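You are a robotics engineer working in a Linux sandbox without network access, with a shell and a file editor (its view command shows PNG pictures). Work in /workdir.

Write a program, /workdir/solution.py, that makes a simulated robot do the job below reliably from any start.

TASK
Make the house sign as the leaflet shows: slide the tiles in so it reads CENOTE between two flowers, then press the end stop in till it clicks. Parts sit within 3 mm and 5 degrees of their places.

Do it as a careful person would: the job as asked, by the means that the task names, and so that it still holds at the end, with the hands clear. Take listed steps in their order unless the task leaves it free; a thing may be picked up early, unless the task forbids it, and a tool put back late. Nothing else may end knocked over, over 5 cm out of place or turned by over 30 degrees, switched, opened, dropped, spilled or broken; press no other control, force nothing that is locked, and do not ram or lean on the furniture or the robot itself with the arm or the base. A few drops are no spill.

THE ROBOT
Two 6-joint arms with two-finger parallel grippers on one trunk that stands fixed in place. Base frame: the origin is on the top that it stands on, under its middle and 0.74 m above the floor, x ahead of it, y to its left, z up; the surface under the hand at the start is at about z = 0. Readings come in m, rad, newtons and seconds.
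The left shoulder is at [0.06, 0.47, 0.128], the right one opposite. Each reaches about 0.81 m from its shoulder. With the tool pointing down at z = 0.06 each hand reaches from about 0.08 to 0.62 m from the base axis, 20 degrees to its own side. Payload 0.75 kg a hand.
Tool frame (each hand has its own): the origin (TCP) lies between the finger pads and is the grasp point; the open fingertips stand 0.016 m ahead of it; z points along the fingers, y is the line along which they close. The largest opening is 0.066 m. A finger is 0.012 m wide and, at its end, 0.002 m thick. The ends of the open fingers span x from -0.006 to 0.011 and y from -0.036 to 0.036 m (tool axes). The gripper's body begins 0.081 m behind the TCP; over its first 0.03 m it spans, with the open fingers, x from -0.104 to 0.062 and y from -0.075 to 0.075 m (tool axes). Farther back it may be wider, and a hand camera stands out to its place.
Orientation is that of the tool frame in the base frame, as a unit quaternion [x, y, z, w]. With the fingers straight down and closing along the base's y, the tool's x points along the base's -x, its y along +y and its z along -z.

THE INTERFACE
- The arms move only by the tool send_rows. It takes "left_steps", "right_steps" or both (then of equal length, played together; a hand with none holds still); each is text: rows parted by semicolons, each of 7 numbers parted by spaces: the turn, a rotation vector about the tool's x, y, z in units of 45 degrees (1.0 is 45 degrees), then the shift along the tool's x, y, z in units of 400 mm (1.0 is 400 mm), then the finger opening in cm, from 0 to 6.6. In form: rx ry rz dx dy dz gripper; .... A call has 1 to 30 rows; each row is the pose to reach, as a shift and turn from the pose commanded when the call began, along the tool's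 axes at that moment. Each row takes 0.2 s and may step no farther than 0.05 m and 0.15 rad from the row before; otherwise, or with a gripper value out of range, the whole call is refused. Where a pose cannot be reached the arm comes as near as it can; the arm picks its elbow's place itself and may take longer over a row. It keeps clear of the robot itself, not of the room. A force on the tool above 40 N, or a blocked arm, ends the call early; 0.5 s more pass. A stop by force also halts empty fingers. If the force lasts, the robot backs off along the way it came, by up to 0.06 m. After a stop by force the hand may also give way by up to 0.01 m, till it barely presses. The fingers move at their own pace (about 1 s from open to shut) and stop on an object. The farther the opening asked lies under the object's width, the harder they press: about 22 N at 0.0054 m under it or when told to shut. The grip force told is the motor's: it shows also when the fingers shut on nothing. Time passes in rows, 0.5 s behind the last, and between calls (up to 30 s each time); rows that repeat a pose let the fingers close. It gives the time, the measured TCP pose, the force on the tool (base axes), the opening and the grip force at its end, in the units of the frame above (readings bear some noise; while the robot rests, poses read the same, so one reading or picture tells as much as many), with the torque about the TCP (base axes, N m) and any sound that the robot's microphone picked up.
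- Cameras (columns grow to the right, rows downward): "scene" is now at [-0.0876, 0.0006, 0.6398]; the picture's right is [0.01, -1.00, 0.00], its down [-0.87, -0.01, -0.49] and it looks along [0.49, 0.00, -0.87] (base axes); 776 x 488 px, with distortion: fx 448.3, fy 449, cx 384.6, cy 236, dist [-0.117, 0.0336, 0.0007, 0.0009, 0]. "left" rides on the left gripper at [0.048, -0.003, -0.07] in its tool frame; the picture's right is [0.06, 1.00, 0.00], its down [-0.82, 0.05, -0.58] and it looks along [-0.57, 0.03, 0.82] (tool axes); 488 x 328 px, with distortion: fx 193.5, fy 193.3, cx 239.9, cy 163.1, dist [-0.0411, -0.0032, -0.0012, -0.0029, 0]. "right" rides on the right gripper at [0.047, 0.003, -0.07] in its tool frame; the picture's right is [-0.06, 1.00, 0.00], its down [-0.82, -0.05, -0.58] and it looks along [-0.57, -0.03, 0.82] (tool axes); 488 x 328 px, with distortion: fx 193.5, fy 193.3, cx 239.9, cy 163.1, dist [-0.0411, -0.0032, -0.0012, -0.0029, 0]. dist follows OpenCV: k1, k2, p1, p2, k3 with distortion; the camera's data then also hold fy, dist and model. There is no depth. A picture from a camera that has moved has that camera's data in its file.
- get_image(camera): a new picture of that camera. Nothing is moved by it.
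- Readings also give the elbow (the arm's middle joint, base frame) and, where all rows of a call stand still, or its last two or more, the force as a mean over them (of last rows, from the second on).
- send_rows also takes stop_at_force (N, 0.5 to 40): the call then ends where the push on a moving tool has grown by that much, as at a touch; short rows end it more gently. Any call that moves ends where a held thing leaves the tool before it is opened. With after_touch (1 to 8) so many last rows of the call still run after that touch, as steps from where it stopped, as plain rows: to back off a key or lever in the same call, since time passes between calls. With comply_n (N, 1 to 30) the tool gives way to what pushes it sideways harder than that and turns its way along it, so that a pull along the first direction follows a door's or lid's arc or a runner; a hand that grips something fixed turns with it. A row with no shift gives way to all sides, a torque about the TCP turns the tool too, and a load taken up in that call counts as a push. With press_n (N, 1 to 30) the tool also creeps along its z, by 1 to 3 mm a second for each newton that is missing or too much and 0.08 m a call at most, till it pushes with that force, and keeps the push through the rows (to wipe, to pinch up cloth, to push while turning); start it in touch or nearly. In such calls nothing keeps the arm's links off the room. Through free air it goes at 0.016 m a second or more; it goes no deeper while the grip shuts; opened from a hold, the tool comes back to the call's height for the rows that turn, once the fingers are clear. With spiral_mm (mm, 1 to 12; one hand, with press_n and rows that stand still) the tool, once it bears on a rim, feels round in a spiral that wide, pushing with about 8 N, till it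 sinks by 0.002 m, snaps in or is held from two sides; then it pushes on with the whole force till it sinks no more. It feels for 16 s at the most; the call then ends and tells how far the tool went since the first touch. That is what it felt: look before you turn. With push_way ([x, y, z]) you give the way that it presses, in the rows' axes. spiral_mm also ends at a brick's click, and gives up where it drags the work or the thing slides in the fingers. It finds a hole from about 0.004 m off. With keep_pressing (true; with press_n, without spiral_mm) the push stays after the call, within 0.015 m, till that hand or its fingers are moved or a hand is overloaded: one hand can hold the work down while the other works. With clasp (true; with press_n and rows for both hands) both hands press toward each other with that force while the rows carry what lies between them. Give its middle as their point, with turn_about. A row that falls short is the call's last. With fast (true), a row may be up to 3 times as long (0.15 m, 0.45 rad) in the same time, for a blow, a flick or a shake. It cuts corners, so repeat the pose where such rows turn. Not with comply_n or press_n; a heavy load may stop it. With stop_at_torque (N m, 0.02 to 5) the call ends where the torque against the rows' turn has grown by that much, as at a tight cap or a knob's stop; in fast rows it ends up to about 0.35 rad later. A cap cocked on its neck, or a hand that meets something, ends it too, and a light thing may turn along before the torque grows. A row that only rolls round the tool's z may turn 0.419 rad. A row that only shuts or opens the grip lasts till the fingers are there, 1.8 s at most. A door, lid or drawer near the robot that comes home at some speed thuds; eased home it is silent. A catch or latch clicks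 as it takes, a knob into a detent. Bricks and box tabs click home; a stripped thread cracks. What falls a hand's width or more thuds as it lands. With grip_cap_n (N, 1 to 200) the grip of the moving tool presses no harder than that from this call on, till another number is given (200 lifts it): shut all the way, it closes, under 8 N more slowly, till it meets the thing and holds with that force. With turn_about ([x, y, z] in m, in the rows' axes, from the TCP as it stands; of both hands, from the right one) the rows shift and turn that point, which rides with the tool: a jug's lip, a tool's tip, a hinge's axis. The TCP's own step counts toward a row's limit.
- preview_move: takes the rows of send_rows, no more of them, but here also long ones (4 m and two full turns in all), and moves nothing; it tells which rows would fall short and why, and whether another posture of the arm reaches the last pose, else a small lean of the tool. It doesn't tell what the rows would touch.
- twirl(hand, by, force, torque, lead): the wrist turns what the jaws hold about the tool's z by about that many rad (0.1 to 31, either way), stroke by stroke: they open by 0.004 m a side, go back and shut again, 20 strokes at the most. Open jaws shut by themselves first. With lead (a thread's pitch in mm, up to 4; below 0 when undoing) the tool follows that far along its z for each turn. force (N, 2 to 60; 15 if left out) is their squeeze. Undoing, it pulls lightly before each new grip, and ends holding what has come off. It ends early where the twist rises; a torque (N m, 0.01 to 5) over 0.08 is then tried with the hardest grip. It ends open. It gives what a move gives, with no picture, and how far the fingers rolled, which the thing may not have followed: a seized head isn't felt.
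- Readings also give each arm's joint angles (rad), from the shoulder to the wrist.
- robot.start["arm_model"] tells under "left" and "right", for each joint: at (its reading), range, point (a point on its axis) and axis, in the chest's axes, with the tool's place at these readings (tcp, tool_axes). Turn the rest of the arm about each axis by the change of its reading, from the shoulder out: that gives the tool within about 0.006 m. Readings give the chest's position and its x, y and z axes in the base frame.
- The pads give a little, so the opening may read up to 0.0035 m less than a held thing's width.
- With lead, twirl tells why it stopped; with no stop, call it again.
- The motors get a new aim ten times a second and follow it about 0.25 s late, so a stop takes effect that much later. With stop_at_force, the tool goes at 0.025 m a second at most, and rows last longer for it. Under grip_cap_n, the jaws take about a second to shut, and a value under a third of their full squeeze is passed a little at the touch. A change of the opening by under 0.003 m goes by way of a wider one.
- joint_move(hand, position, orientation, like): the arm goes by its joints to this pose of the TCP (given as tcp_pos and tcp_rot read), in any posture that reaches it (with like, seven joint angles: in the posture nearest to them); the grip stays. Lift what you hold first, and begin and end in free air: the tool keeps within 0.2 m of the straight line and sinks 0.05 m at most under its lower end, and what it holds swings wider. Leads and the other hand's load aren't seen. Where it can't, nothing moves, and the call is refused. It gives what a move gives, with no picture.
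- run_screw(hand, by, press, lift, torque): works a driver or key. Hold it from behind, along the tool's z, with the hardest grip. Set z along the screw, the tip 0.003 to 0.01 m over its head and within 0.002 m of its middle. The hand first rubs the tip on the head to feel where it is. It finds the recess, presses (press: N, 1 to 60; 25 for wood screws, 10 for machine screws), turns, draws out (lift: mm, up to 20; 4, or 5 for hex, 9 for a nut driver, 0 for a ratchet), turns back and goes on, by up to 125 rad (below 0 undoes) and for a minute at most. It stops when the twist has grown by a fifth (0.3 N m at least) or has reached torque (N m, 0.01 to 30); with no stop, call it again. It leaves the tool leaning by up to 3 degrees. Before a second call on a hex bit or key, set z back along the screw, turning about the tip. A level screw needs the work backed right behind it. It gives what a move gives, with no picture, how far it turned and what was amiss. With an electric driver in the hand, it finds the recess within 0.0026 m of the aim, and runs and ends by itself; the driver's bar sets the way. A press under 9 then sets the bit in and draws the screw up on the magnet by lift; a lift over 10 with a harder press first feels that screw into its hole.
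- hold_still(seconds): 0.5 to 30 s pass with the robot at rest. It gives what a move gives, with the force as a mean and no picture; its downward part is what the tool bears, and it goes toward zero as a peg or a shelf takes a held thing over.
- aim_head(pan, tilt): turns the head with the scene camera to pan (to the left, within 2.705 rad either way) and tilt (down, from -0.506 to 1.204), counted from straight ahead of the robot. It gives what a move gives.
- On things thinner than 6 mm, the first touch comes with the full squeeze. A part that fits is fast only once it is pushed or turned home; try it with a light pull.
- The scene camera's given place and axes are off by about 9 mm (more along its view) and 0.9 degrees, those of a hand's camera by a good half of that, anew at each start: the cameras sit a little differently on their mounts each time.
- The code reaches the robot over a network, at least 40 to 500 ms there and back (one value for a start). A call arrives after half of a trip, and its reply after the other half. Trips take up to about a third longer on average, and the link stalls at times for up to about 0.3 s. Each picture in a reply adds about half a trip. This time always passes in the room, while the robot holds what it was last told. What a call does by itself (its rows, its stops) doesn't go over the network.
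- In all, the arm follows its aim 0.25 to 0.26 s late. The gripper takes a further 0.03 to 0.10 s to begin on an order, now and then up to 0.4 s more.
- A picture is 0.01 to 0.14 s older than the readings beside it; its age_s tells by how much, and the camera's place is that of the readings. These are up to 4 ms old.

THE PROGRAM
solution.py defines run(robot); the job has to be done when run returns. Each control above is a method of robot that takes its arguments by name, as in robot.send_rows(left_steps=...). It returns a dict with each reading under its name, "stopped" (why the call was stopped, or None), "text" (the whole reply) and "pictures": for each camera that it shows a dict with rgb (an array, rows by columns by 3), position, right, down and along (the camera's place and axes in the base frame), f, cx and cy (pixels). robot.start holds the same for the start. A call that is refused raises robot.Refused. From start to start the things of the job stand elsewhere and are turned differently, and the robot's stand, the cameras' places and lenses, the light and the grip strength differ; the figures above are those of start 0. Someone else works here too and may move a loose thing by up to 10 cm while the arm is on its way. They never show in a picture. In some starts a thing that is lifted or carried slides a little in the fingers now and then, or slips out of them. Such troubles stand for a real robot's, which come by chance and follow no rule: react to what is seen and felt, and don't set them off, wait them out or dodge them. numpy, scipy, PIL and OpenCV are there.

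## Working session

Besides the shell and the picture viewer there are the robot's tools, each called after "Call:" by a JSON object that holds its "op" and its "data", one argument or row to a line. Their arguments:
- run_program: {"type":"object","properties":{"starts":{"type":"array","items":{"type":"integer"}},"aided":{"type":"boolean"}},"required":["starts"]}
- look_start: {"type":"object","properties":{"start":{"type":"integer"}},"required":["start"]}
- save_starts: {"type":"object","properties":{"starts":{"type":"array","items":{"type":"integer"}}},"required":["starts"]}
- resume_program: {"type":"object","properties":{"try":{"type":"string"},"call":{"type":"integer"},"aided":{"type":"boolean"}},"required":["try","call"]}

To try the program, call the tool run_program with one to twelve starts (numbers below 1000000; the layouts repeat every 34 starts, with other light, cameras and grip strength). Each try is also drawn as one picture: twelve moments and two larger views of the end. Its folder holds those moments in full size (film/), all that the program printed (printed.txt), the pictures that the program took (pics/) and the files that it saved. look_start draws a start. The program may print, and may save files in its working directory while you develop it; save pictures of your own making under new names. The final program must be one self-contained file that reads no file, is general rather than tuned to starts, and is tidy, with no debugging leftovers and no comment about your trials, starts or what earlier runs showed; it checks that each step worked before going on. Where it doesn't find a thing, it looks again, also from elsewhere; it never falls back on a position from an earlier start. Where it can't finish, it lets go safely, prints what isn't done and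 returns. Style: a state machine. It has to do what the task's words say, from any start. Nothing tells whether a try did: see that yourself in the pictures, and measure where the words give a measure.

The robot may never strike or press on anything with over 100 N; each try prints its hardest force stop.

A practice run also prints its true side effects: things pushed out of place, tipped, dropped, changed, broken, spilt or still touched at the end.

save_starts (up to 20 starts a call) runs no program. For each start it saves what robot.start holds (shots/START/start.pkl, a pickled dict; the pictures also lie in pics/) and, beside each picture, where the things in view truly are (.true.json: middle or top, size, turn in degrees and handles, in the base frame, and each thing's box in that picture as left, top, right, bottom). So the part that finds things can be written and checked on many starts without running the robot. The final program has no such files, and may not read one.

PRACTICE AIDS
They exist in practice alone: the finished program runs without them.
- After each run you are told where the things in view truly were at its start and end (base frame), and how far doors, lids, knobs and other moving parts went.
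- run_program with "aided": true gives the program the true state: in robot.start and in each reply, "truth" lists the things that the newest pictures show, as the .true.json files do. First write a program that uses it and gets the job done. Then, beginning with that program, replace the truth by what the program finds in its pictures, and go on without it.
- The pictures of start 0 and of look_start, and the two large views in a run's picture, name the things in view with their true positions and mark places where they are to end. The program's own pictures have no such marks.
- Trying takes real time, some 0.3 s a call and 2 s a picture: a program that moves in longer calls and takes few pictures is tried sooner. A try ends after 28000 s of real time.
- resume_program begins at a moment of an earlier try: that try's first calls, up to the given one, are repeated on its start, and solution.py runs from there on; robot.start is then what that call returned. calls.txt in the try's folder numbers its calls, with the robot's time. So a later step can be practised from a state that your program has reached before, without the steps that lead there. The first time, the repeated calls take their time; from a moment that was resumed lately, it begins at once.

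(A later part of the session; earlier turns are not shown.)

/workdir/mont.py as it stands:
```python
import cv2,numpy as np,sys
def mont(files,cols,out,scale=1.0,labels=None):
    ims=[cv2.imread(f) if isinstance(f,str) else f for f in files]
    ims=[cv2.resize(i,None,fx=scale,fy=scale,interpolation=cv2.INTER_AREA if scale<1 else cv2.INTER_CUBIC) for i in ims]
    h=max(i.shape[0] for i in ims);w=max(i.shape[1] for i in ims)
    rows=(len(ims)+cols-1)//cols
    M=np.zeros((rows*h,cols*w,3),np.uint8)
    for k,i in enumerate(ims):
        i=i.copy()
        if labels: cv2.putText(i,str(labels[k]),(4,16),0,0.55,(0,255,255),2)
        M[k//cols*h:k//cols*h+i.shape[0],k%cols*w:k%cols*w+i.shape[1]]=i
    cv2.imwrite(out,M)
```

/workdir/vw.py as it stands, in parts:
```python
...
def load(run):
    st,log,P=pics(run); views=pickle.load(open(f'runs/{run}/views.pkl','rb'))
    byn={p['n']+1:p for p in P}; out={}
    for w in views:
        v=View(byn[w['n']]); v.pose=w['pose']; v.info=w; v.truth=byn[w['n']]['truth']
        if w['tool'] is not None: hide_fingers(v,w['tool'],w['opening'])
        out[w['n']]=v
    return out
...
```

```bash
cd /workdir && cat src/p3_tiles.py src/p4_frame.py src/p45_stop.py
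```

```text
# ---------------------------------------------------------------- tiles
# A tile's pose is that of its painted face: x to the reader's right, y to the letter's top.

TILE_WIDTH, TILE_LENGTH, TILE_THICKNESS = 48 * MM, 95 * MM, 8 * MM
RACK_FACE = 20 * MM
SIGN = "*CENOTE*"
SAME_UPSIDE_DOWN = "*NO"
WHITE, INK_BLUE, WOOD = (235, 235, 230), (35, 60, 150), (85, 68, 55)
GROUND_AND_INK = {"*": ((220, 220, 220), INK_BLUE), "C": ((40, 75, 175), WHITE), "E": ((215, 165, 20), (30, 40, 100)),
                  "N": ((40, 112, 65), WHITE), "O": ((218, 92, 25), WHITE), "T": ((162, 30, 42), WHITE)}
FACE_CELL = 0.25


def oval(first, last):
    angles = np.linspace(first, last, 41) * DEG
    return list(zip(11.9 * np.cos(angles), 22.85 * np.sin(angles)))


STROKES = {"C": [oval(44.3, 315.7)], "O": [oval(0, 360)],
           "E": [[(11.7, 22), (-9.5, 22), (-9.5, -22), (11.7, -22)], [(-9.5, 0), (7.7, 0)]],
           "N": [[(-11.1, -22.9), (-11.1, 22.9), (11.1, -22.9), (11.1, 22.9)]],
           "T": [[(-13.5, 21.8), (13.5, 21.8)], [(0, 21.8), (0, -23)]]}


@functools.cache
def tile_face(kind):
    """How much ink lies on each cell of the face (rows along y)."""
    x, y = np.meshgrid(np.arange(-24, 24.01, FACE_CELL), np.arange(-47.5, 47.51, FACE_CELL))

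    def inside(distance):
        return np.clip(0.5 - distance / FACE_CELL, 0, 1)

    def rosette(x, y, petals, root, widest, tip, half):
        angle, radius = wrapped(np.arctan2(y, x), 2 * np.pi / petals), np.hypot(x, y)
        u, v = radius * np.cos(angle), np.abs(radius * np.sin(angle))
        return inside(np.maximum((v * (widest - root) - half * (u - root)) / np.hypot(half, widest - root),
                                 (v * (tip - widest) + half * (u - tip)) / np.hypot(half, tip - widest)))

    small = (6, 0, 4.2, 4.85, 1.0)
    ink = sum(rosette(x - across, np.abs(y) - 36.1, *small) for across in (-15.36, 0, 15.36))
    if kind == "*":
        ink += rosette(x, y, 10, 4.3, 15.9, 19.9, 3.7) + 0.7 * rosette(x, np.abs(y) - 25.1, *small)
        return (ink + 0.5 * inside(np.hypot(x, y) - 3)).astype(np.float32)
    distance = np.full(x.shape, np.inf)
    for stroke in STROKES[kind]:
        for (a, b), (c, d) in zip(stroke, stroke[1:]):
            along = np.clip(((x - a) * (c - a) + (y - b) * (d - b)) / ((c - a) ** 2 + (d - b) ** 2), 0, 1)
            distance = np.minimum(distance, np.hypot(x - a - along * (c - a), y - b - along * (d - b)))
    return (ink + inside(distance - 3.15)).astype(np.float32)


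def ink_at(kind, x, y, blur):
    cells = np.stack([x / MM + 24, y / MM + 47.5], -1) / FACE_CELL
    return cv2.remap(blurred(tile_face(kind), blur / MM / FACE_CELL), cells.astype(np.float32), None, cv2.INTER_LINEAR)


def fit_tile(view, kind, guess, tilt_spread=10 * DEG, height_spread=20 * MM, blurs=(3, 1.6, 0.7)):
    """Aligns the drawn face with the picture. Gives the pose, the likeness (to 1) and the share in view."""
    pixel = view.pixel_size(guess[:3, 3])
    ground, ink = np.array(GROUND_AND_INK[kind], np.float32)
    channel = (ink - ground) / np.abs(ink - ground).sum() + np.sign((ink - ground).sum()) / 3
    image = blurred(view.rgb @ channel.astype(np.float32), 0.5)
    stiffness = np.array([0, 0, 1 / height_spread, 1 / tilt_spread, 1 / tilt_spread, 0]) ** 2 + 1
    tile, likeness, share = guess, 0.0, 0.0
    for blur in np.array(blurs) * MM:
        cell = max(0.6 * blur, min(0.8 * pixel, 1.2 * MM), 0.6 * MM)
        rim = min(1.2 * MM + pixel, 3 * MM)
        x, y = np.meshgrid(np.arange(rim - TILE_WIDTH / 2, TILE_WIDTH / 2 - rim, cell),
                           np.arange(rim - TILE_LENGTH / 2, TILE_LENGTH / 2 - rim, cell))
        points = np.stack([x, y, 0 * x], -1)
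        drawn = ink_at(kind, x, y, 0.9 * pixel)
        for _ in range(7):
            seen, clear = view.sample(apply(tile, points), image)
            share = clear.mean()
            if share < 0.3:
                return tile, 0.0, share
            seen, wanted = (blurred_within(a, clear, blur / cell) for a in (seen, drawn))
            slope_y, slope_x = (s[clear] for s in np.gradient(wanted, cell))
            seen, wanted, p = seen[clear], wanted[clear], points[clear]
            u, v = p[:, 0] / TILE_WIDTH, p[:, 1] / TILE_LENGTH
            shading = np.c_[np.ones_like(u), u, v, u * v, v * v, wanted, wanted * u, wanted * v]
            light = np.linalg.lstsq(shading, seen, rcond=None)[0]
            rest = seen - shading @ light
            plain = seen - shading[:, :5] @ np.linalg.lstsq(shading[:, :5], seen, rcond=None)[0]
            likeness = np.sqrt(max(0, 1 - rest.var() / (plain.var() + 1e-9))) * (light[5] > 0)
            sight = p - apply(inverse(tile), view.pose[:3, 3])
            slope = np.c_[slope_x, slope_y, -(slope_x * sight[:, 0] + slope_y * sight[:, 1]) / sight[:, 2]]
            slope *= -(light[5] + light[6] * u + light[7] * v)[:, None]
            design = np.c_[slope, np.cross(p, slope), shading]
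            noise = rest.std() + 1e-3
            weight = 1 / (1 + (rest / (2 * noise)) ** 2) / noise ** 2 * cell ** 2 / (12 * (blur ** 2 + pixel ** 2))
            normal, drive = (design.T * weight) @ design + 1e-9 * np.eye(14), (design.T * weight) @ rest
            normal[:6, :6] += np.diag(stiffness)
            drive[:6] += stiffness * step_between(tile, guess)
            step = np.linalg.solve(normal, drive)[:6]
            size = np.linalg.norm(step[:3]) + 0.04 * np.linalg.norm(step[3:])
            tile = nudged(tile, step * min(1, 12 * MM / (size + 1e-9)))
            if size < 0.08 * blur:
                break
    return tile, likeness, share


def tile_corners(margin=0.0, depth=0.0):
    return np.array([(x * (TILE_WIDTH / 2 + margin), y * (TILE_LENGTH / 2 + margin), -depth)
                     for x, y in ((-1, -1), (1, -1), (1, 1), (-1, 1))])


def tile_candidates(view, kinds, area, height, count):
    """Likely poses of each kind of tile, by matching its colours in a top-down map."""
    cell = 3 * MM
    points, colours, clear = view.top_down(area, height, cell)
    if clear.sum() < 100:
        return {kind: [] for kind in kinds}
    colours = np.where(clear[..., None], colours, np.median(colours[clear], 0)).astype(np.float32)
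    squares = (colours ** 2).sum(-1)
    dx, dy = np.meshgrid(*[np.arange(-20, 21) * cell] * 2, indexing="ij")
    best = {kind: np.zeros(clear.shape + (2,)) for kind in kinds}
    padded = cv2.copyMakeBorder(colours, 20, 20, 20, 20, cv2.BORDER_REPLICATE)
    for yaw in np.arange(-180, 0, 10) * DEG:
        x, y = dx * np.cos(yaw) + dy * np.sin(yaw), dy * np.cos(yaw) - dx * np.sin(yaw)
        outside = np.maximum(np.abs(x) - TILE_WIDTH / 2, np.abs(y) - TILE_LENGTH / 2)
        window = (outside < 4 * MM).astype(np.float32)
        face = np.clip(0.5 - outside / cell, 0, 1)[..., None]
        spread = cv2.filter2D(squares, -1, window) - (cv2.filter2D(colours, -1, window) ** 2).sum(-1) / window.sum()
        spread = np.sqrt(np.maximum(spread, 0) + 15 ** 2 * window.sum())
        for kind in kinds:
            ground, ink = np.array(GROUND_AND_INK[kind])
            for way in (1,) if kind in SAME_UPSIDE_DOWN else (1, -1):
                drawn = ground + (ink - ground) * ink_at(kind, way * x, way * y, 2.2 * MM)[..., None]
                drawn = face * drawn + (1 - face) * WOOD
                drawn = (drawn - drawn[window > 0].mean(0)) * window[..., None]
                drawn = (drawn / np.linalg.norm(drawn)).astype(np.float32)
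                score = cv2.matchTemplate(padded, drawn, cv2.TM_CCORR) / spread
                better = score > best[kind][..., 0]
                best[kind][better, 0], best[kind][better, 1] = score[better], yaw + (way < 0) * np.pi
    return {kind: [flat_pose(*points[k], best[kind][k][1]) for k in peaks(best[kind][..., 0], count, 9)
                   if best[kind][k][0] > 0.3] for kind in kinds}


def find_tiles(view, kinds, area, height=18 * MM, count=4):
    """The tiles of those kinds in view, as (kind, pose, likeness), the surest first."""
    fits = []
    for kind, guesses in tile_candidates(view, kinds, area, height, count).items():
        for guess in guesses:
            tries = [guess @ spin(x=lean * DEG) for lean in (0, 14, -14)]
            if kind not in SAME_UPSIDE_DOWN:
                tries += [t @ spin(z=np.pi) for t in tries]
            best = None
            for start in tries:
                fit = fit_tile(view, kind, start, height_spread=5 * MM)
                if best is None or fit[1] > best[1]:
                    best = fit
                if best[1] > 0.9:
                    break
            if best[1] > 0.72 and best[2] > 0.6 and tilt_of(best[0]) < 45 * DEG and gap(best[0], guess) < 25 * MM:
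                fits.append((kind, best[0], best[1]))
    found = []
    for kind, tile, likeness in sorted(fits, key=lambda fit: -fit[2]):
        if all(gap(tile, other) > 25 * MM for _, other, _ in found) and sum(k == kind for k, _, _ in found) < SIGN.count(kind):
            found.append((kind, tile, likeness))
    return found



# ---------------------------------------------------------------- the frame and the leaflet
# The frame's pose is that of the slot's middle in its floor: x toward the mouth, y toward the scrolls.

TABLE, WIDER_TABLE = (0.02, 0.68, -0.56, 0.56), (0.02, 0.68, -0.68, 0.68)
FLOOR, PLATE = 10 * MM, 1.5 * MM
SLOT_X, SLOT_Y = 2.9 * MM, 15.1 * MM
LIP_END, LIP_TOP, LIP_THICKNESS, LIP_Y, RAIL_Y = -9.8 * MM, 10.5 * MM, 1 * MM, 42.9 * MM, 52.2 * MM
MOUTH_END, WALL_TOP, WALL_Y = 56.4 * MM, 4.1 * MM, 54.0 * MM
CLOSED_END = -397.4 * MM
LEAFLET_WIDTH, LEAFLET_HEIGHT, LEAFLET_LEAN = 0.42, 0.265, 20 * DEG


def warmth(rgb):
    """High on wood, low on iron and paper."""
    return np.log((rgb[..., 0] + 8) / (rgb[..., 2] + 8))


def over_frame(frame, points, margin=0.0):
    x, y, _ = np.moveaxis(apply(inverse(frame), points), -1, 0)
    return (CLOSED_END - margin < x) & (x < MOUTH_END + margin) & (abs(y) < WALL_Y + margin)


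def frame_outline(eye):
    corners = [(-SLOT_X, SLOT_Y, 0), (SLOT_X, SLOT_Y, 0), (SLOT_X, -SLOT_Y, 0), (-SLOT_X, -SLOT_Y, 0)]
    edges = [(a, b, "slot") for a, b in zip(corners, corners[1:] + corners[:1])]
    for side in (1, -1):
        lip, wall = (LIP_TOP, WALL_TOP) if side * eye[1] < RAIL_Y else (-PLATE, -PLATE)
        edges += [(*pair[::side], "rim") for pair in (
            [(CLOSED_END, side * RAIL_Y, lip), (LIP_END, side * RAIL_Y, lip)],
            [(LIP_END + 6 * MM, side * RAIL_Y, wall), (MOUTH_END, side * WALL_Y, wall)])]
        inner = LIP_TOP - LIP_THICKNESS * (side * eye[1] < LIP_Y)
        edges.append(((CLOSED_END + 0.015, side * LIP_Y, inner), (LIP_END, side * LIP_Y, inner), "lip"))
    mouth, closed = 0 if eye[0] < MOUTH_END else -PLATE, LIP_TOP if eye[0] > CLOSED_END else -PLATE
    return edges + [((MOUTH_END, 0.05, mouth), (MOUTH_END, -0.05, mouth), "end"),
                    ((CLOSED_END, -0.05, closed), (CLOSED_END, 0.05, closed), "end")]


def fit_frame(view, guess, spread, reaches, near):
    iron = -20 * warmth(view.rgb)
    images = {"rim": iron, "end": iron, "slot": -2.5 * np.sqrt(view.rgb.mean(2))}
    if near:
        images["lip"] = 1.5 * np.sqrt(view.rgb)
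    return fit_outline(view, guess, frame_outline, images, spread, reaches)


def refined_frame(view, frame):
    return levelled(fit_frame(view, frame, [0.5 * MM] * 3 + [0.2 * DEG] * 3, (4, 2, 2), True)[0])


def hide_lips(view, frame):
    for side in (1, -1):
        for x in np.arange(CLOSED_END, LIP_END - 0.01, (LIP_END - CLOSED_END) / 8):
            corners = itertools.product((x, x + (LIP_END - CLOSED_END) / 8), (side * LIP_Y, side * RAIL_Y), (TILE_THICKNESS, LIP_TOP))
            hide(view, apply(frame, list(corners)), 1)


def find_frame(view, tiles, before):
    """The frame in a picture of the whole table, or None. It is taken to point the way it did before."""
    spread = (0.02, 0.02, MM, DEG / 2, DEG / 2, 3 * DEG)
    if before is not None:
        frame, shares = fit_frame(view, flat_pose(*before[:2, 3], FLOOR, yaw_of(before)), spread, (5, 3, 2), False)
        if shares["rim"][1] > 0.65 and shares["end"][1] > 0.4 and gap(frame, before) < 8 * MM:
            return levelled(frame)
    points, colours, clear = view.top_down(TABLE, FLOOR, 4 * MM)
    warm = warmth(colours)
    other = np.clip(np.abs(warm - np.median(warm[clear])) / 0.3, 0, 1) * clear
    iron = other * (colours.mean(2) < 1.3 * np.median(colours[clear].mean(1)))
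    for tile in tiles:
        iron[(abs(apply(inverse(tile), points)[..., :2]) < (TILE_WIDTH / 2, TILE_LENGTH / 2)).all(-1)] = 0.6
    half = (MOUTH_END - CLOSED_END) / 2

    def shape(x, y):
        return contrast((abs(x) < half) & (abs(y) < RAIL_Y), (abs(x) < half + 0.015) & (abs(y) < RAIL_Y + 0.015))

    for image in (iron, other):
        middle = best_match(points, image, shape, np.arange(0, 180, 3) * DEG)[1]
        guesses = [middle @ spin(z=way) @ shift(half - MOUTH_END + along) for way in (0, np.pi) for along in (0, -0.015, 0.015)]
        fits = [fit_frame(view, guess, spread, (8, 5, 3, 2), False) for guess in guesses
                if before is None or guess[:2, 0] @ before[:2, 0] > 0]
        frame, shares = max(fits, key=lambda fit: sum(share for _, share in fit[1].values()))
        if shares["rim"][1] > 0.6 and shares["end"][1] > 0.25 and (before is not None or shares["slot"][1] > 0.4):
            return levelled(frame)
    return None


def find_leaflet(view):
    """The middle of the leaflet's front foot, x toward its back, or None."""
    points, colours, clear = view.top_down((0.3, 0.7, *TABLE[2:]), 0, 4 * MM)
    table = np.median(view.top_down(TABLE, 0, 0.01)[1], (0, 1))
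    paper = clear & (warmth(colours) < warmth(table) - 0.25) & (colours.mean(2) > 1.1 * table.mean())

    def shape(x, y):
        return contrast((x > 0) & (x < 0.03) & (abs(y) < LEAFLET_WIDTH / 2),
                        (x > -0.015) & (x < 0.03) & (abs(y) < LEAFLET_WIDTH / 2 + 0.03))

    score, leaflet = best_match(points, paper, shape, np.arange(-30, 31, 1.5) * DEG)
    return leaflet if score > 0.35 else None


# ---------------------------------------------------------------- the end stop
# Its pose is that of its body's middle: x across its thickness, y along it, z away from the tongue.

def box(*ranges):
    return np.array(list(itertools.product(*ranges))) * MM


STOP_BODY = np.r_[box((-6.8, 6.8), (-22.4, 22.4), (-7.6, 7.9)), box((-5.7, 5.7), (-23.5, 23.5), (-7.6, 7.9)),
                  box((-5.7, 5.7), (-22.4, 22.4), (-8.7, 9))]
STOP_TONGUE = np.r_[box((-2.3, 2.3), (-15, 15), (-15.5, -8)), box((-1.3, 1.3), (-14, 14), (-17,))]
STOP_CORNERS = np.r_[STOP_BODY, STOP_TONGUE]
STOP_SIZE, TONGUE_DEPTH = np.array([14, 48, 18]) * MM, 8 * MM
STANDING, LYING = shift(z=17 * MM), shift(z=7 * MM) @ spin(y=np.pi / 2)
UPSIDE_DOWN, ON_END = shift(z=9 * MM) @ spin(y=np.pi), shift(z=24 * MM) @ spin(x=np.pi / 2)
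SEATED = shift(z=9 * MM)


def brassiness(view):
    """One on brass, nothing on wood and iron."""
    yellow = np.log((view.rgb[..., :2].min(-1) + 8) / (view.rgb[..., 2] + 8))
    return np.clip((yellow - np.clip(np.median(yellow), 0.15, 0.3) - 0.1) / 0.3, 0, 1)


def outside_stop(view, stop, pixels):
    """How many pixels each lies outside the stop's silhouette."""
    distances = []
    for corners in (STOP_BODY, STOP_TONGUE):
        hull = cv2.convexHull(view.project(apply(stop, corners)).astype(np.float32))[:, 0]
        normals = (np.roll(hull, -1, 0) - hull)[:, ::-1] * (1, -1)
        normals = normals / (np.linalg.norm(normals, axis=1)[:, None] + 1e-9)
        distances.append((pixels @ normals.T - (hull * normals).sum(1)).max(1))
    return np.minimum(*distances)


def fit_stop(view, brass, guess, spread):
    """Aligns the stop's silhouette, which may look a little swollen, with the brass in a picture.

    The spread is along and about the guess's axes. Gives the pose, the likeness (to 1) and the share in view.
    """
    stop, swell, stiffness = guess, 0.0, np.diag(1 / np.r_[spread, 1] ** 2)
    pixel = view.pixel_size(guess[:3, 3])
    for blur in np.maximum(np.array([4, 1.5, 0.5]) * MM / pixel, 0.8):
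        outline = view.project(apply(stop, STOP_CORNERS))
        low = np.maximum(outline.min(0) - 3 * blur - 3, 0).astype(int)
        high = np.minimum(outline.max(0) + 3 * blur + 4, brass.shape[::-1]).astype(int)
        if (high - low < 5).any():
            return stop, 0.0, 0.0
        stride = max(1, int(blur))
        window = np.s_[low[1]:high[1]:stride, low[0]:high[0]:stride]
        pixels = np.moveaxis(np.mgrid[window][::-1], 0, -1)
        clear = view.clear[window] > 0

        def smooth(image):
            return blurred_within(image.astype(np.float32), clear, blur / stride)[clear]

        def drawn(step):
            outside = outside_stop(view, nudged(stop, step[:6]), pixels.reshape(-1, 2)).reshape(clear.shape)
            return smooth(np.clip(0.5 + (swell + step[6] - outside) / (1.5 * stride), 0, 1))

        seen = smooth(cv2.blur(brass, (stride, stride))[window])
        steps = blur * np.repeat([0.2 * pixel, 10 * pixel, 0.2], (3, 3, 1))
        for _ in range(6):
            wanted = drawn(np.zeros(7))
            if wanted.sum() < 5:
                return stop, 0.0, 0.0
            slopes = np.stack([drawn(step) - wanted for step in np.diag(steps)], 1) / steps
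            weights = np.full(len(seen), 0.15 * stride ** 2 / blur ** 2)
            step = robust_step(slopes, seen - wanted, weights, 0.4, stiffness, np.r_[step_between(stop, guess), -swell])[0]
            stop, swell = nudged(stop, step[:6]), swell + step[6]
            if np.linalg.norm(step / steps) < 0.3:
                break
    near = outside_stop(view, stop, pixels[clear]) < 4 * MM / pixel
    likeness = 1 - ((seen - wanted)[near] ** 2).sum() / (wanted ** 2).sum()
    return stop, likeness, wanted.sum() * stride ** 2 / max(cv2.contourArea(cv2.convexHull(outline.astype(np.float32))), 1)


def resting_spread(stop, reach):
    """The freedoms, in its own axes, of a stop that rests on something level."""
    return np.ravel([(reach, reach, 0.3 * MM), (DEG, DEG, 40 * DEG)] @ np.abs(stop[:3, :3]))


def find_stop(view, frame, area):
    """The end stop's pose within an area, however it rests there, or None."""
    brass = brassiness(view)
    points = view.top_down(area, 15 * MM, 2 * MM)[0]
    seen, clear = view.sample(points, brass)
    blobs, count = ndimage.label(ndimage.binary_opening((seen > 0.6) & clear, iterations=2))
    fits = []
    for blob in (points[blobs == number] for number in range(1, count + 1)):
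        if not 80 < len(blob) < 700:
            continue
        x, y = np.linalg.eigh(np.cov(blob[:, :2].T))[1][:, 0]
        middle = blob.mean(0)
        grounds = [0]
        if over_frame(frame, middle):
            grounds.append(FLOOR + TILE_THICKNESS * (apply(inverse(frame), middle)[0] < LIP_END))
        for attitude, turns, doubt in ((shift(z=2 * MM) @ STANDING, (0, 40, -40), 0), (LYING, (0, 180, 40, 220, -40, 140), 0),
                                       (UPSIDE_DOWN, (0,), 0.02), (ON_END, (0, 90, 180, 270), 0.02)):
            for ground, turned in itertools.product(grounds, turns):
                guess = flat_pose(*middle[:2], ground, np.arctan2(y, x) + turned * DEG) @ attitude
                stop, likeness, share = fit_stop(view, brass, guess, resting_spread(guess, 0.02))
                if likeness > 0.85 and share > 0.5:
                    fits.append((likeness - doubt, stop))
    return max(fits, key=lambda fit: fit[0])[1] if fits else None


def find_room(view, frame):
    """A grid of points on the table, and how far each lies from anything that stands on it."""
    points, colours, clear = view.top_down(TABLE, 5 * MM, 4 * MM)
    warm, light = ndimage.median_filter(warmth(colours), 3), np.log(colours.mean(2) + 8)
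    taken = ~clear | (abs(warm - np.median(warm[clear])) > 0.15) | (light - ndimage.median_filter(light, 25) > 0.2)
    return points, 4 * MM * ndimage.distance_transform_edt(~taken & ~over_frame(frame, points))
```

```bash
cd /workdir && cat vs.py vw.py nt.sh t35.py t7.py t21.py; ls runs | tail -30; ls shots/29 shots/29/pics
```

```text
from vw import *
ims=[];lab=[]
for a in sys.argv[1:]:
    run,ns=a.split(':'); V=load(run)
    for n in ns.split(','):
        v=V[int(n)]; im=(255*np.clip(v.rgb[...,::-1]/230,0,1)**.75).astype(np.uint8)
        ims.append(cv2.resize(im,(460,310))); lab.append(f'{run[4:]} {n}')
mont(ims,3,'v/vw.png',labels=lab)
from V import *
import sys
def load(run):
    st,log,P=pics(run); views=pickle.load(open(f'runs/{run}/views.pkl','rb'))
    byn={p['n']+1:p for p in P}; out={}
    for w in views:
        v=View(byn[w['n']]); v.pose=w['pose']; v.info=w; v.truth=byn[w['n']]['truth']
        if w['tool'] is not None: hide_fingers(v,w['tool'],w['opening'])
        out[w['n']]=v
    return out
def full(v,segs=(),s=2,gam=.6):
    h,w=v.clear.shape
    return overlay(v,list(segs) or [np.array([v.pose[:3,3]+v.pose[:3,2],v.pose[:3,3]+1.01*v.pose[:3,2]])],(0,w,0,h),s,gam)
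if __name__=='__main__':
    ims=[];lab=[]
    for a in sys.argv[1:]:
        run,ns=a.split(':'); V=load(run)
        for n in ns.split(','):
            v=V[int(n)]; F=v.info['frame']
            ims.append(full(v,fsegs(v,F) if F is not None else (),s=2 if v.clear.shape[0]<400 else 1)); lab.append(f'{run} {n}')
    mont(ims,2 if len(ims)>1 else 1,'v/vw.png',labels=lab)
#!/bin/bash
# nt.sh run from to
awk -v a=$2 -v b=$3 '/^\[[0-9]+\]/{n=substr($1,2)+0} n>=a && n<=b' runs/$1/notes.txt | grep -v "in line" | sed "s/'//g; s/  */ /g" | cut -c1-${4:-170}
exec(open('t34.py').read().split('best=None')[0])
p=np.r_[-28,-29,40,48,40,-20, -2,41,7,104, 27,64,-35,93, -5,-2,-117,91, 83,0,-82,65, -13,28,-74,140]*MM
def margin(t,side=-1):
    return sd(p,np.array([t])).min()/MM
def frame_of(s):
    t=[t for t in truth(s) if 'frame' in t['name']][0]; e=[t for t in truth(s)]
    yaw=t['yaw']*DEG
    return flat_pose(*t['centre'][:2],FLOOR,yaw)@shift(.1705,-.011)
for s in range(34):
    F=frame_of(s); r=np.linalg.norm((F@shift(.042))[:2,3]-sh[:2])
    if r>.22: continue
    print(s,'r %.3f'%r)
    for x in (42,24,0,-31):
        print('  ',x,[' '.join('%4.0f'%margin(F@shift(x*MM,0,.008)@inverse(tile_hold(f,pt*DEG))) for pt in (-40,-32,-16,0,16,32)) for f in (0,1)])
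F=frame_of(29)
for dx,dy in ((.03,.03),(.0,.045),(.05,.03),(.04,.04),(.06,.035)):
    G=shift(dx,dy)@F
    print(dx,dy,[' '.join('%4.0f'%margin(G@shift(.042,0,.008)@inverse(tile_hold(f,pt*DEG))) for pt in (-40,-32,-16,0,16,32)) for f in (0,1)])
from V import *
class R: Refused=KeyError
for s in range(34):
    r=R(); r.start=shot(s); J=Job(r); T=truth(s); t0=time.time()
    fr=[t for t in T if 'frame' in t['name']][0]; lf=[t for t in T if 'leaf' in t['name']][0]
    J.frame=flat_pose(*fr['centre'][:2],FLOOR,fr['yaw']*DEG)@shift(.1705,-.01)
    for h in J.hands: h.leaflet=flat_pose(*lf['centre'][:2],0,(lf['yaw']+90)*DEG)@shift(-.0965)
    out=[]
    for k,t in zip(SIGN,[t for t in T if 'tile' in t['name']]):
        c,hold,h,rel=J.plan_tile(Tile(k,flat_pose(*(np.array(t['centre'])+[0,0,.004]),t['yaw']*DEG)))
        out.append('%s%s%s%3.0f %4.1f'%(k,h.side[0],' ' if rel is None else 'R',np.arccos(-hold[2,2])/DEG,c))
    print(s,' | '.join(out),'%.1fs'%(time.time()-t0))
from V import *
import sys
class R: Refused=KeyError
G=fit_stop.__globals__; G['note']=lambda *a:None
ims=[]
for s in range(int(sys.argv[1]),34,2):
    r=R(); r.start=shot(s); J=Job(r); T=truth(s); t0=time.time()
    fr=[t for t in T if 'frame' in t['name']][0]; lf=[t for t in T if 'leaf' in t['name']][0]; st=[t for t in T if 'stop' in t['name']][0]
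    J.frame=flat_pose(*fr['centre'][:2],FLOOR,fr['yaw']*DEG)@shift(.1705,-.01)
    for h in J.hands: h.leaflet=flat_pose(*lf['centre'][:2],0,(lf['yaw']+90)*DEG)@shift(-.0965)
    v=View(r.start['pictures']['scene']); J.room=find_room(v,J.frame)
    S=find_stop(v,TABLE) if st['tilt']>45 else flat_pose(*st['centre'][:2],st['foot_top_z'][0],st['yaw']*DEG)@STANDING
    out=[]; pts=[]
    for k in range(4):
        c,hold,h,rest,goal=J.plan_stop(S)
        l=lambda p:np.degrees(np.arccos(-(p@inverse(hold))[2,2]))
        out.append('%.1f %s w%d %2.0f>%2.0f %s'%(c,h.side[0],Part(STOP,S).width(hold)/MM,l(S),l(goal),'slot' if rest is None else ('stand' if rest[2,2]>.5 else 'lie')+str(rest[:2,3])))
        if rest is None or not np.isfinite(c): break
        S=rest; pts.append(rest)
    print(s,' | '.join(out),'%.1fs'%(time.time()-t0))
    p,c,cl=v.top_down(TABLE,5*MM,4*MM); im=(255*np.clip(c[...,::-1]/200,0,1)**.7).astype(np.uint8); im[J.room[1]==0]//=2; im[J.room[1]==0,0]=200
    for q in pts: cv2.circle(im,tuple(np.round((q[:2,3]-p[0,0,:2])/.004).astype(int)[::-1].tolist()),6,(0,0,255),1)
    ims.append(im[::-1,::-1].copy())
mont(ims,5,'v/vw%s.png'%sys.argv[1])
011_start15
011_start17
011_start2
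011_start25
011_start30
012_start0
012_start15
012_start22
012_start8
013_start0
013_start10
013_start15
013_start2
013_start22
013_start29
013_start3
013_start8
014_start11
014_start13
014_start14
014_start16
014_start18
014_start19
014_start20
014_start21
014_start23
014_start24
014_start26
014_start9
015_start29
shots/29:
pics
start.pkl

shots/29/pics:
000_left.json
000_left.png
000_left.true.json
000_right.json
000_right.png
000_right.true.json
000_scene.json
000_scene.png
000_scene.true.json
```

View /workdir/start0/pics/000_scene.png

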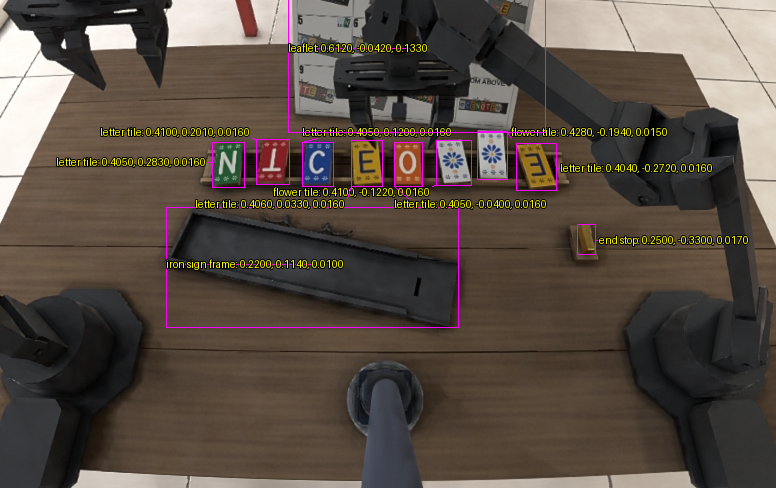

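```bash
cd /workdir && cat t34.py; cat V.py | head -60; cat dev_probe.py; cat dev_stop_only.py
```

```text
exec(open('t33.py').read().split('# greedy')[0])
def sd(p,T=T):
    # base: rounded box; hand: spheres
    cx,cy,hx,hy,H,ang=p[:6]; S=p[6:].reshape(-1,4)
    P=np.einsum('nij,kj->nki',T[:,:3,:3],np.r_[S[:,:3],S[:,:3]*(1,-1,1)])+T[:,None,:3,3]-sh*(1,1,0)-(cx,cy,0)
    P=P@turn([0,0,ang*10])
    d=np.linalg.norm(np.maximum(np.abs(P)-np.abs([hx,hy,H]),0),axis=-1)-np.r_[S[:,3],S[:,3]]
    return d
def loss(p,s):
    d=-s*np.log(np.exp(-sd(p)/s).sum(1)); return np.logaddexp(0,np.where(y,d,-d)/s).sum()
best=None
for seed in range(4):
    rng=np.random.default_rng(seed)
    p=np.r_[0,0,.04,.04,.05,0, 0,.03,-.01,.06, 0,.04,-.06,.07, 0,0,-.12,.09, .05,0,-.07,.06, -.07,0,-.12,.06]+rng.normal(0,.005,26)
    for s in (.006,.003,.0015):
        p=minimize(lambda q:loss(q/100,s),p*100,method='L-BFGS-B',options=dict(maxiter=300)).x/100
    d=sd(p).min(1); print(((d<0)!=y).sum(),(p[:6]/MM).round(),(p[6:]/MM).round().reshape(-1,4).tolist())
import glob,pickle,json,time
for _f in sorted(glob.glob('/workdir/src/p[0-9]*.py'),key=lambda f:f.split('_')[0]): exec(compile(open(_f).read(),_f,'exec'))
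U6=np.array([MM]*3+[DEG]*3); note=print
np.set_printoptions(precision=2,suppress=True,linewidth=200)
from mont import mont
from lg import pics
def shot(s): return pickle.load(open(f'/workdir/shots/{s}/start.pkl','rb'))
def truth(s): return json.load(open(f'/workdir/shots/{s}/pics/000_scene.true.json'))['things']
KINDS='*CENOTE*'
ORDER='*CENOTE*'
def overlay(v,segs,box=None,s=4,gam=.6,pad=25):
    px=np.concatenate([v.project(np.array(x)) for x in segs]); 
    if box is None: box=(max(0,int(px[:,0].min())-pad),int(px[:,0].max())+pad,max(0,int(px[:,1].min())-pad),int(px[:,1].max())+pad)
    x0,x1,y0,y1=box; im=v.rgb[y0:y1,x0:x1,::-1]; im=cv2.resize((255*np.clip(im/220.,0,1)**gam).astype(np.uint8),None,fx=s,fy=s,interpolation=cv2.INTER_CUBIC)
    for a,b in segs:
        a,b=np.array(a),np.array(b); n=max(3,int(np.linalg.norm(b-a)/.004))
        for p in v.project(a+(b-a)*np.linspace(0,1,n)[:,None]): cv2.circle(im,(int((p[0]-x0+.5)*s),int((p[1]-y0+.5)*s)),1,(0,0,255),-1)
    return im
def fsegs(v,F): return [apply(F,np.array(e[:2])) for e in frame_outline(apply(inverse(F),v.pose[:3,3]))]
def run(robot):
    global _R
    _R = Logged(robot); h = Hand(robot, 'right'); rng = np.random.default_rng(1); out = []
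    h.anchor(); h.move(downward((0.2, -0.33, 0.1)))
    sh = h.links.shoulder
    while len(out) < 900:
        r, a = rng.uniform(.08, .19), rng.uniform(-20, 100) * DEG
        t = downward((sh[0] + r * np.cos(a), sh[1] + r * np.sin(a), rng.uniform(.02, .09)), rng.uniform(-180, 180) * DEG, rng.uniform(-40, 40) * DEG)
        if h.leeway(t) < 0.0 or not -0.025 < h.clearance(t) < 0.04: continue
        s = step_between(h.aim, t); op = rng.choice([0, 1.4, 4.8, 6.6])
        text = " ".join(f"{v:.6f}" for v in (*s[3:] / (45 * DEG), *s[:3] / 0.4, op))
        try: rep = robot.preview_move(right_steps=text)['text']
        except Exception as e: rep = 'REF ' + str(e)
        out.append((t, op, h.clearance(t), h.leeway(t), h.joints_for(t), rep))
    pickle.dump((sh, out), open('probe.pkl', 'wb'))
_cal = Job.calibrate
def _c(self):
    r = _cal(self); self.count = 8; return r
_c.__name__ = 'calibrate'
Job.calibrate = _c
Job.loose_tiles = lambda self, view, found: [Part(k, p) for k, p, _ in found]
```

```bash
cd /workdir && grep -h "TROUBLE" runs/014_start*/notes.txt | sed 's/^\[[0-9]*\] //' | sort | uniq -c | sort -rn; for r in runs/014_start*; do echo $r $(grep -c TROUBLE $r/notes.txt) $(grep "==" $r/notes.txt | tail -1); done
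```

```text
     18 TROUBLE the fingers do not get down beside the part
      5 TROUBLE the right arm cannot reach that far
      4 TROUBLE the part is not between the fingers
      3 TROUBLE the right arm stopped short (stopped in row 6 (right hand): the force on the tool passed its limit at 44 N (the readings are from after the stop); the commanded pose is now the measured one)
      2 TROUBLE the right arm stopped short (stopped in row 6 (right hand): the force on the tool passed its limit at 45 N (the readings are from after the stop); the commanded pose is now the measured one)
      2 TROUBLE the right arm stopped short (stopped in row 6 (right hand): the force on the tool passed its limit at 42 N (the readings are from after the stop); the commanded pose is now the measured one)
      2 TROUBLE the right arm stopped short (stopped in row 6 (right hand): the force on the tool passed its limit at 40 N (the readings are from after the stop); the commanded pose is now the measured one)
      1 TROUBLE the tile does not lie flat in the mouth
      1 TROUBLE the right arm stopped short (stopped in row 9 (right hand): the held thing left the tool; the commanded pose is now the measured one)
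      1 TROUBLE the right arm stopped short (stopped in row 6 (right hand): the force on the tool passed its limit at 48 N (the readings are from after the stop); the commanded pose is now the measured one)
      1 TROUBLE the right arm stopped short (stopped in row 6 (right hand): the force on the tool passed its limit at 47 N (the readings are from after the stop); the commanded pose is now the measured one)
      1 TROUBLE the right arm stopped short (stopped in row 5 (right hand): the force on the tool passed its limit at 50 N (the readings are from after the stop); the commanded pose is now the measured one)
      1 TROUBLE the right arm stopped short (stopped in row 5 (right hand): the force on the tool passed its limit at 46 N (the readings are from after the stop); the commanded pose is now the measured one)
      1 TROUBLE the right arm stopped short (stopped in row 5 (right hand): the force on the tool passed its limit at 43 N (the readings are from after the stop); the commanded pose is now the measured one)
      1 TROUBLE the right arm stopped short (stopped in row 26 (right hand): the held thing left the tool; the commanded pose is now the measured one)
      1 TROUBLE the right arm stopped short (stopped in row 18 (right hand): the held thing left the tool; the commanded pose is now the measured one)
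      1 TROUBLE the right arm stopped short (stopped in row 13 (right hand): the held thing left the tool; the commanded pose is now the measured one)
      1 TROUBLE the right arm stopped short (stopped in row 10 (right hand): the held thing left the tool; the commanded pose is now the measured one)
      1 TROUBLE the left arm stopped short (stopped in row 9 (left hand): the held thing left the tool; the commanded pose is now the measured one)
      1 TROUBLE the left arm stopped short (stopped in row 8 (left hand): the held thing left the tool; the commanded pose is now the measured one)
      1 TROUBLE the left arm stopped short (stopped in row 20 (left hand): the held thing left the tool; the commanded pose is now the measured one)
      1 TROUBLE the left arm stopped short (stopped in row 18 (left hand): the held thing left the tool; the commanded pose is now the measured one)
      1 TROUBLE the left arm stopped short (stopped in row 13 (left hand): the held thing left the tool; the commanded pose is now the measured one)
      1 TROUBLE the left arm stopped short (stopped in row 12 (left hand): the held thing left the tool; the commanded pose is now the measured one)
      1 TROUBLE the left arm stopped short (stopped in row 10 (left hand): the held thing left the tool; the commanded pose is now the measured one)
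      1 TROUBLE the fingers do not hold the part
runs/014_start11 0 [334] == report 8 right 724.20
runs/014_start13 9 [385] == report 8 right 918.20
runs/014_start14 1 [272] == report 8 right 504.80
runs/014_start16 8 [447] == report 8 right 1013.10
runs/014_start18 0 [334] == report 8 left 606.00
runs/014_start19 13 [504] == report 8 left 1091.50
runs/014_start20 9 [166] == report 3 left 396.20
runs/014_start21 5 [358] == report 8 right 698.80
runs/014_start23 5 [366] == report 8 right 707.00
runs/014_start24 1 [339] == report 8 left 641.60
runs/014_start26 1 [301] == report 8 right 580.10
runs/014_start9 3 [326] == report 8 right 637.00
```

```bash
cd /workdir && grep -c "do not get down" runs/014_start*/notes.txt; grep -n "TROUBLE\|== \|plan" runs/014_start19/notes.txt | cut -c1-150 | sed -n '1,200p' | awk 'NR>20' | head -130
```

```text
runs/014_start11/notes.txt:0
runs/014_start13/notes.txt:9
runs/014_start14/notes.txt:0
runs/014_start16/notes.txt:0
runs/014_start18/notes.txt:0
runs/014_start19/notes.txt:0
runs/014_start20/notes.txt:9
runs/014_start21/notes.txt:0
runs/014_start23/notes.txt:0
runs/014_start24/notes.txt:0
runs/014_start26/notes.txt:0
runs/014_start9/notes.txt:0
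108:[62] == lay_tile 0 left 160.10
117:[71] == slide_tile 0 left 174.40
122:[76] == push_tile 0 left 186.10
126:[77] == choose 1 left 186.10
127:[77] == fetch_tile 1 left 186.10
128:[77] plan C 0.50 left [0. 0. 0.] False
133:[83] == lay_tile 1 left 199.00
143:[95] == slide_tile 1 left 217.80
148:[100] == push_tile 1 left 229.20
152:[101] == choose 2 left 229.20
153:[101] == fetch_tile 2 left 229.20
154:[101] plan E 3.40 right [  -0.   -0. -180.] True
160:[110] == pass_tile 2 right 249.40
169:[120] == fetch_tile 2 right 263.10
170:[120] plan E 0.25 left [  -0.   -0. -180.] False
174:[125] == lay_tile 2 left 276.40
176:[126] TROUBLE the left arm stopped short (stopped in row 13 (left hand): the held thing left the tool; the commanded pose is now the measured one)
177:[126] == recover 2 left 279.50
178:[129] == survey 2 left 282.70
195:[131] == choose 2 left 286.60
196:[131] == fetch_tile 2 left 286.60
197:[131] plan E 0.22 left [  -0.   -0. -180.] False
199:[133] == push_tile 2 left 298.50
210:[144] == choose 3 left 317.70
211:[144] == fetch_tile 3 left 317.70
212:[144] plan N 0.80 left [0. 0. 0.] False
216:[148] == lay_tile 3 left 324.90
226:[157] == slide_tile 3 left 339.60
231:[162] == push_tile 3 left 351.40
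235:[163] == choose 4 left 351.40
236:[163] == fetch_tile 4 left 351.40
237:[163] plan O 3.77 right [0. 0. 0.] True
243:[173] == pass_tile 4 right 373.30
252:[186] == fetch_tile 4 right 394.40
253:[186] plan O 0.24 left [  -0.   -0. -180.] False
258:[193] == lay_tile 4 left 412.10
260:[194] TROUBLE the left arm stopped short (stopped in row 12 (left hand): the held thing left the tool; the commanded pose is now the measured one)
261:[194] == recover 4 left 415.00
262:[198] == survey 4 left 419.10
277:[200] == choose 4 left 423.00
278:[200] == fetch_tile 4 left 423.00
279:[200] plan O 0.69 left [0. 0. 0.] False
283:[204] == lay_tile 4 left 436.10
293:[215] == slide_tile 4 left 454.10
298:[220] == push_tile 4 left 465.50
302:[221] == choose 5 left 465.50
303:[221] == fetch_tile 5 left 465.50
304:[221] plan T 0.23 left [  -0.   -0. -180.] False
309:[227] == lay_tile 5 left 478.50
319:[236] == slide_tile 5 left 490.30
324:[241] == push_tile 5 left 501.80
328:[242] == choose 6 left 501.80
329:[242] == fetch_tile 6 left 501.80
330:[242] plan E 3.57 left [ 0. 32.  0.] False
334:[247] == lay_tile 6 left 510.10
344:[250] TROUBLE the part is not between the fingers
345:[250] == recover 6 left 518.80
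346:[255] == survey 6 left 531.80
359:[257] == choose 6 left 537.10
360:[257] == fetch_tile 6 left 537.10
361:[257] plan E 3.56 left [ 0. 32.  0.] False
365:[262] == lay_tile 6 left 557.50
375:[265] TROUBLE the part is not between the fingers
376:[265] == recover 6 left 566.10
377:[270] == survey 6 left 579.00
390:[272] == choose 6 left 584.30
391:[272] == fetch_tile 6 left 584.30
392:[272] plan E 3.57 left [ 0. 32.  0.] False
396:[277] == lay_tile 6 left 605.50
406:[280] TROUBLE the part is not between the fingers
407:[280] == recover 6 left 614.00
409:[281] TROUBLE the left arm stopped short (stopped in row 18 (left hand): the held thing left the tool; the commanded pose is now the measured one)
410:[281] == recover 6 left 619.00
411:[284] == survey 6 left 622.30
424:[286] == choose 6 left 626.60
425:[286] == fetch_tile 6 left 626.60
426:[286] plan E 0.28 left [0. 0. 0.] False
432:[294] == lay_tile 6 left 653.10
442:[304] == slide_tile 6 left 667.40
447:[309] == push_tile 6 left 678.90
451:[310] == choose 7 left 678.90
452:[310] == fetch_tile 7 left 678.90
453:[310] plan * 4.22 right [0. 0. 0.] True
457:[317] == pass_tile 7 right 695.20
466:[331] == fetch_tile 7 right 717.80
467:[331] plan * 0.22 left [  -0.   -0. -180.] False
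472:[338] == lay_tile 7 left 735.60
482:[347] == slide_tile 7 left 746.20
487:[353] == push_tile 7 left 759.40
497:[364] == survey 8 left 776.00
508:[366] == choose 8 left 780.90
509:[366] == inspect_stop 8 left 780.90
511:[368] == fetch_stop 8 right 794.00
512:[368] plan stop 2.91 right 0 -20.00 1 [169.92 119.07  19.7    0.     0.    97.82]
521:[378] == insert_stop 8 right 810.60
522:[378] TROUBLE the right arm cannot reach that far
523:[378] == recover 8 right 810.60
524:[383] == survey 8 right 818.50
535:[385] == choose 8 right 822.00
536:[385] == inspect_stop 8 right 822.00
538:[387] == fetch_stop 8 right 833.20
539:[387] plan stop 2.89 right 2 -20.00 2 [169.96 119.05  19.68   0.     0.   -82.18]
548:[397] == insert_stop 8 right 849.40
549:[397] TROUBLE the right arm cannot reach that far
550:[397] == recover 8 right 849.40
551:[403] == survey 8 right 858.00
562:[405] == choose 8 right 861.50
563:[405] == inspect_stop 8 right 861.50
565:[407] == fetch_stop 8 right 875.40
566:[407] plan stop 2.90 right 0 -20.00 1 [169.97 119.06  19.69   0.     0.    97.82]
575:[417] == insert_stop 8 right 892.00
576:[417] TROUBLE the right arm cannot reach that far
577:[417] == recover 8 right 892.00
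578:[423] == survey 8 right 900.80
589:[425] == choose 8 right 904.30
590:[425] == inspect_stop 8 right 904.30
592:[427] == fetch_stop 8 right 919.00
593:[427] plan stop 2.89 right 0 -20.00 1 [169.96 119.01  19.7    0.     0.    97.83]
602:[437] == insert_stop 8 right 935.60
603:[437] TROUBLE the right arm cannot reach that far
604:[437] == recover 8 right 935.60
605:[442] == survey 8 right 943.70
616:[444] == choose 8 right 947.00
617:[444] == inspect_stop 8 right 947.00
619:[446] == fetch_stop 8 right 961.20
620:[446] plan stop 2.90 right 0 -20.00 1 [169.94 119.04  19.75   0.     0.    97.8 ]
629:[456] == insert_stop 8 right 977.80
630:[456] TROUBLE the right arm cannot reach that far
631:[456] == recover 8 right 977.80
632:[461] == survey 8 right 985.90
```

```bash
cd /workdir && cat > t36.py <<'E'
import pickle,glob,re,numpy as np
np.set_printoptions(precision=1,suppress=True,linewidth=200)
A=[];D=[]
for r in sorted(glob.glob('runs/014_start*')):
    st,log=pickle.load(open(r+'/log.pkl','rb')); side=None; a=[];d=[]
    for l in open(r+'/notes.txt'):
        m=re.match(r'\[(\d+)\] (\S+) (.*)',l)
        if not m: continue
        n=int(m[1])
        if m[2]=='==': side=m[3].split()[2]
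        if m[2] in('above','down'):
            k=n-1
            while log[k][0]=='get_image': k-=1
            z=float(m[3].strip('[] ').split()[2]); f=log[k][2][side+'_force'][2]
            (a if m[2]=='above' else d).append((z,f))
    a=np.array(a);d=np.array(d)
    print(r[5:],'above F',a[:,1].min(),a[:,1].max(),'| down z',d[:,0].min(),d[:,0].max(),'F',np.sort(d[:,1]))
E
python t36.py; grep -n "" runs/014_start20/notes.txt | sed -n '1,400p' | grep -n "survey\|^[0-9]*:N\|plan\|TROUBLE\|spot\|grasp" | sed -n '30,75p' | cut -c1-140
```

```text
014_start11 above F -3.6 0.8 | down z -1.41 2.44 F [ 3.9  5.9  6.7  8.9 10.8 15.2 19.9 21.1 21.1 26.7 26.8 27.1 27.2]
014_start13 above F -5.1 -0.5 | down z 0.1 3.26 F [-0.4  0.3  0.9  1.1  4.1  7.4  7.9  8.7 10.5 10.9 11.8 12.1]
014_start14 above F -5.0 0.0 | down z 0.46 2.98 F [ 0.4  3.8  4.4  4.7  7.3  7.3  7.9  8.6 11.8]
014_start16 above F -5.3 1.3 | down z -0.68 3.95 F [-4.1 -2.1  3.7  8.8  9.  12.8 18.3 22.9 23.6 24.1 30.4]
014_start18 above F -3.6 -0.1 | down z 0.36 2.01 F [-4.9  0.3  1.5  1.8  4.2  9.3 10.3 10.4 11.  11.8 12.6 13.5 14.1]
014_start19 above F -2.9 0.4 | down z 0.04 7.27 F [-1.   4.2  4.5  5.5  6.3  7.   8.5  8.6  8.6 10.7 10.7]
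014_start20 above F -4.1 -1.3 | down z 0.83 2.09 F [-3.3  5.8  6.7  7.5]
014_start21 above F -3.7 -0.2 | down z 0.6 5.34 F [-0.9 -0.3  1.8  1.8  3.   3.2  3.4  4.5  4.7  5.1  5.6]
014_start23 above F -4.2 1.3 | down z 0.46 2.99 F [ 3.4  5.2  5.6  6.   7.  12.8 17.5 18.4 20.3 21.7 23.7]
014_start24 above F -4.1 1.4 | down z 0.87 4.03 F [-0.6 -0.3  2.   2.7  4.3  4.9  5.7  6.7  7.6  8.5 11.1 11.5 15.6 16.6]
014_start26 above F -4.2 0.4 | down z 0.24 3.0 F [-3.2  2.4  7.1  7.6  7.8  7.9  8.2  9.2  9.7 10.  11.6 12.5]
014_start9 above F -4.8 2.5 | down z 0.34 2.48 F [-0.1  3.1  4.5 12.  12.5 14.9 14.9 15.8 20.2 20.6 21.1]
106:106:[99] plan E 1.37 right [ -12.56    0.   -179.56] False
107:107:[101] spot E 0.99 1.00 [ 2.46  3.43  3.85  0.36  0.79 -0.52]
108:108:[102] grasp miss [-0.1   0.53  0.59]
127:127:[120] spot E 0.99 0.87 [ 0.68  0.64 -0.4   0.02 -0.4   0.11]
131:131:[120] plan N 3.44 left [0. 0. 0.] True
132:132:[124] spot N 1.00 1.00 [-0.11  2.34 -2.63 -0.71 -0.21  0.01]
133:133:[125] grasp miss [ -0.98  -0.44 -11.13]
134:134:[125] TROUBLE the fingers do not get down beside the part
136:136:[125] == survey 3 left 254.80
145:145:[127] survey 3 [ 268.38 -154.97   10.63    0.      0.    -67.28] 
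146:146:N [394.23 307.29  11.02  -0.3   -0.41 -54.02] 
154:154:[127] plan N 3.44 left [0. 0. 0.] True
155:155:[129] spot N 1.00 1.00 [-0.04  2.37 -2.26 -0.76 -0.54 -0.01]
156:156:[130] grasp miss [  0.6   -1.67 -10.97]
157:157:[130] TROUBLE the fingers do not get down beside the part
159:159:[130] == survey 3 left 273.30
168:168:[132] survey 3 [ 268.54 -154.71   10.55    0.      0.    -67.26] 
169:169:N [394.2  307.27  11.06  -0.31  -0.51 -54.05] 
177:177:[132] plan N 3.44 left [0. 0. 0.] True
178:178:[134] spot N 1.00 1.00 [-0.13  2.1  -2.47 -0.8  -0.34  0.12]
179:179:[135] grasp miss [  0.19  -1.66 -11.31]
180:180:[135] TROUBLE the fingers do not get down beside the part
182:182:[135] == survey 3 left 291.30
191:191:[137] survey 3 [ 268.55 -154.87   10.69    0.      0.    -67.18] 
192:192:N [394.17 307.25  11.1   -0.31  -0.44 -54.02] 
200:200:[137] plan N 3.44 left [0. 0. 0.] True
201:201:[139] spot N 1.00 1.00 [-0.03  1.9  -2.35 -0.98 -0.41  0.05]
202:202:[140] grasp miss [  0.26  -2.   -11.04]
203:203:[140] TROUBLE the fingers do not get down beside the part
205:205:[140] == survey 3 left 308.90
214:214:[142] survey 3 [ 268.61 -154.63   10.56    0.      0.    -67.32] 
215:215:N [394.19 307.27  11.08  -0.31  -0.42 -54.04] 
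223:223:[142] plan N 3.44 left [0. 0. 0.] True
224:224:[144] spot N 1.00 1.00 [ 0.01  1.86 -2.47 -0.85 -0.54  0.09]
225:225:[145] grasp miss [ -1.27  -1.79 -11.29]
226:226:[145] TROUBLE the fingers do not get down beside the part
228:228:[145] == survey 3 left 326.90
237:237:[147] survey 3 [ 268.4  -154.93   10.67    0.      0.    -67.26] 
238:238:N [394.13 307.23  11.15  -0.31  -0.4  -54.03] 
246:246:[147] plan N 3.44 left [0. 0. 0.] True
247:247:[149] spot N 1.00 1.00 [-0.23  1.61 -2.63 -0.85  0.01  0.13]
248:248:[150] grasp miss [ -1.19  -1.34 -11.31]
249:249:[150] TROUBLE the fingers do not get down beside the part
251:251:[150] == survey 3 left 343.40
260:260:[152] survey 3 [ 268.5  -154.73   10.57    0.      0.    -67.37] 
261:261:N [394.11 307.21  11.19  -0.33  -0.43 -54.04] 
```

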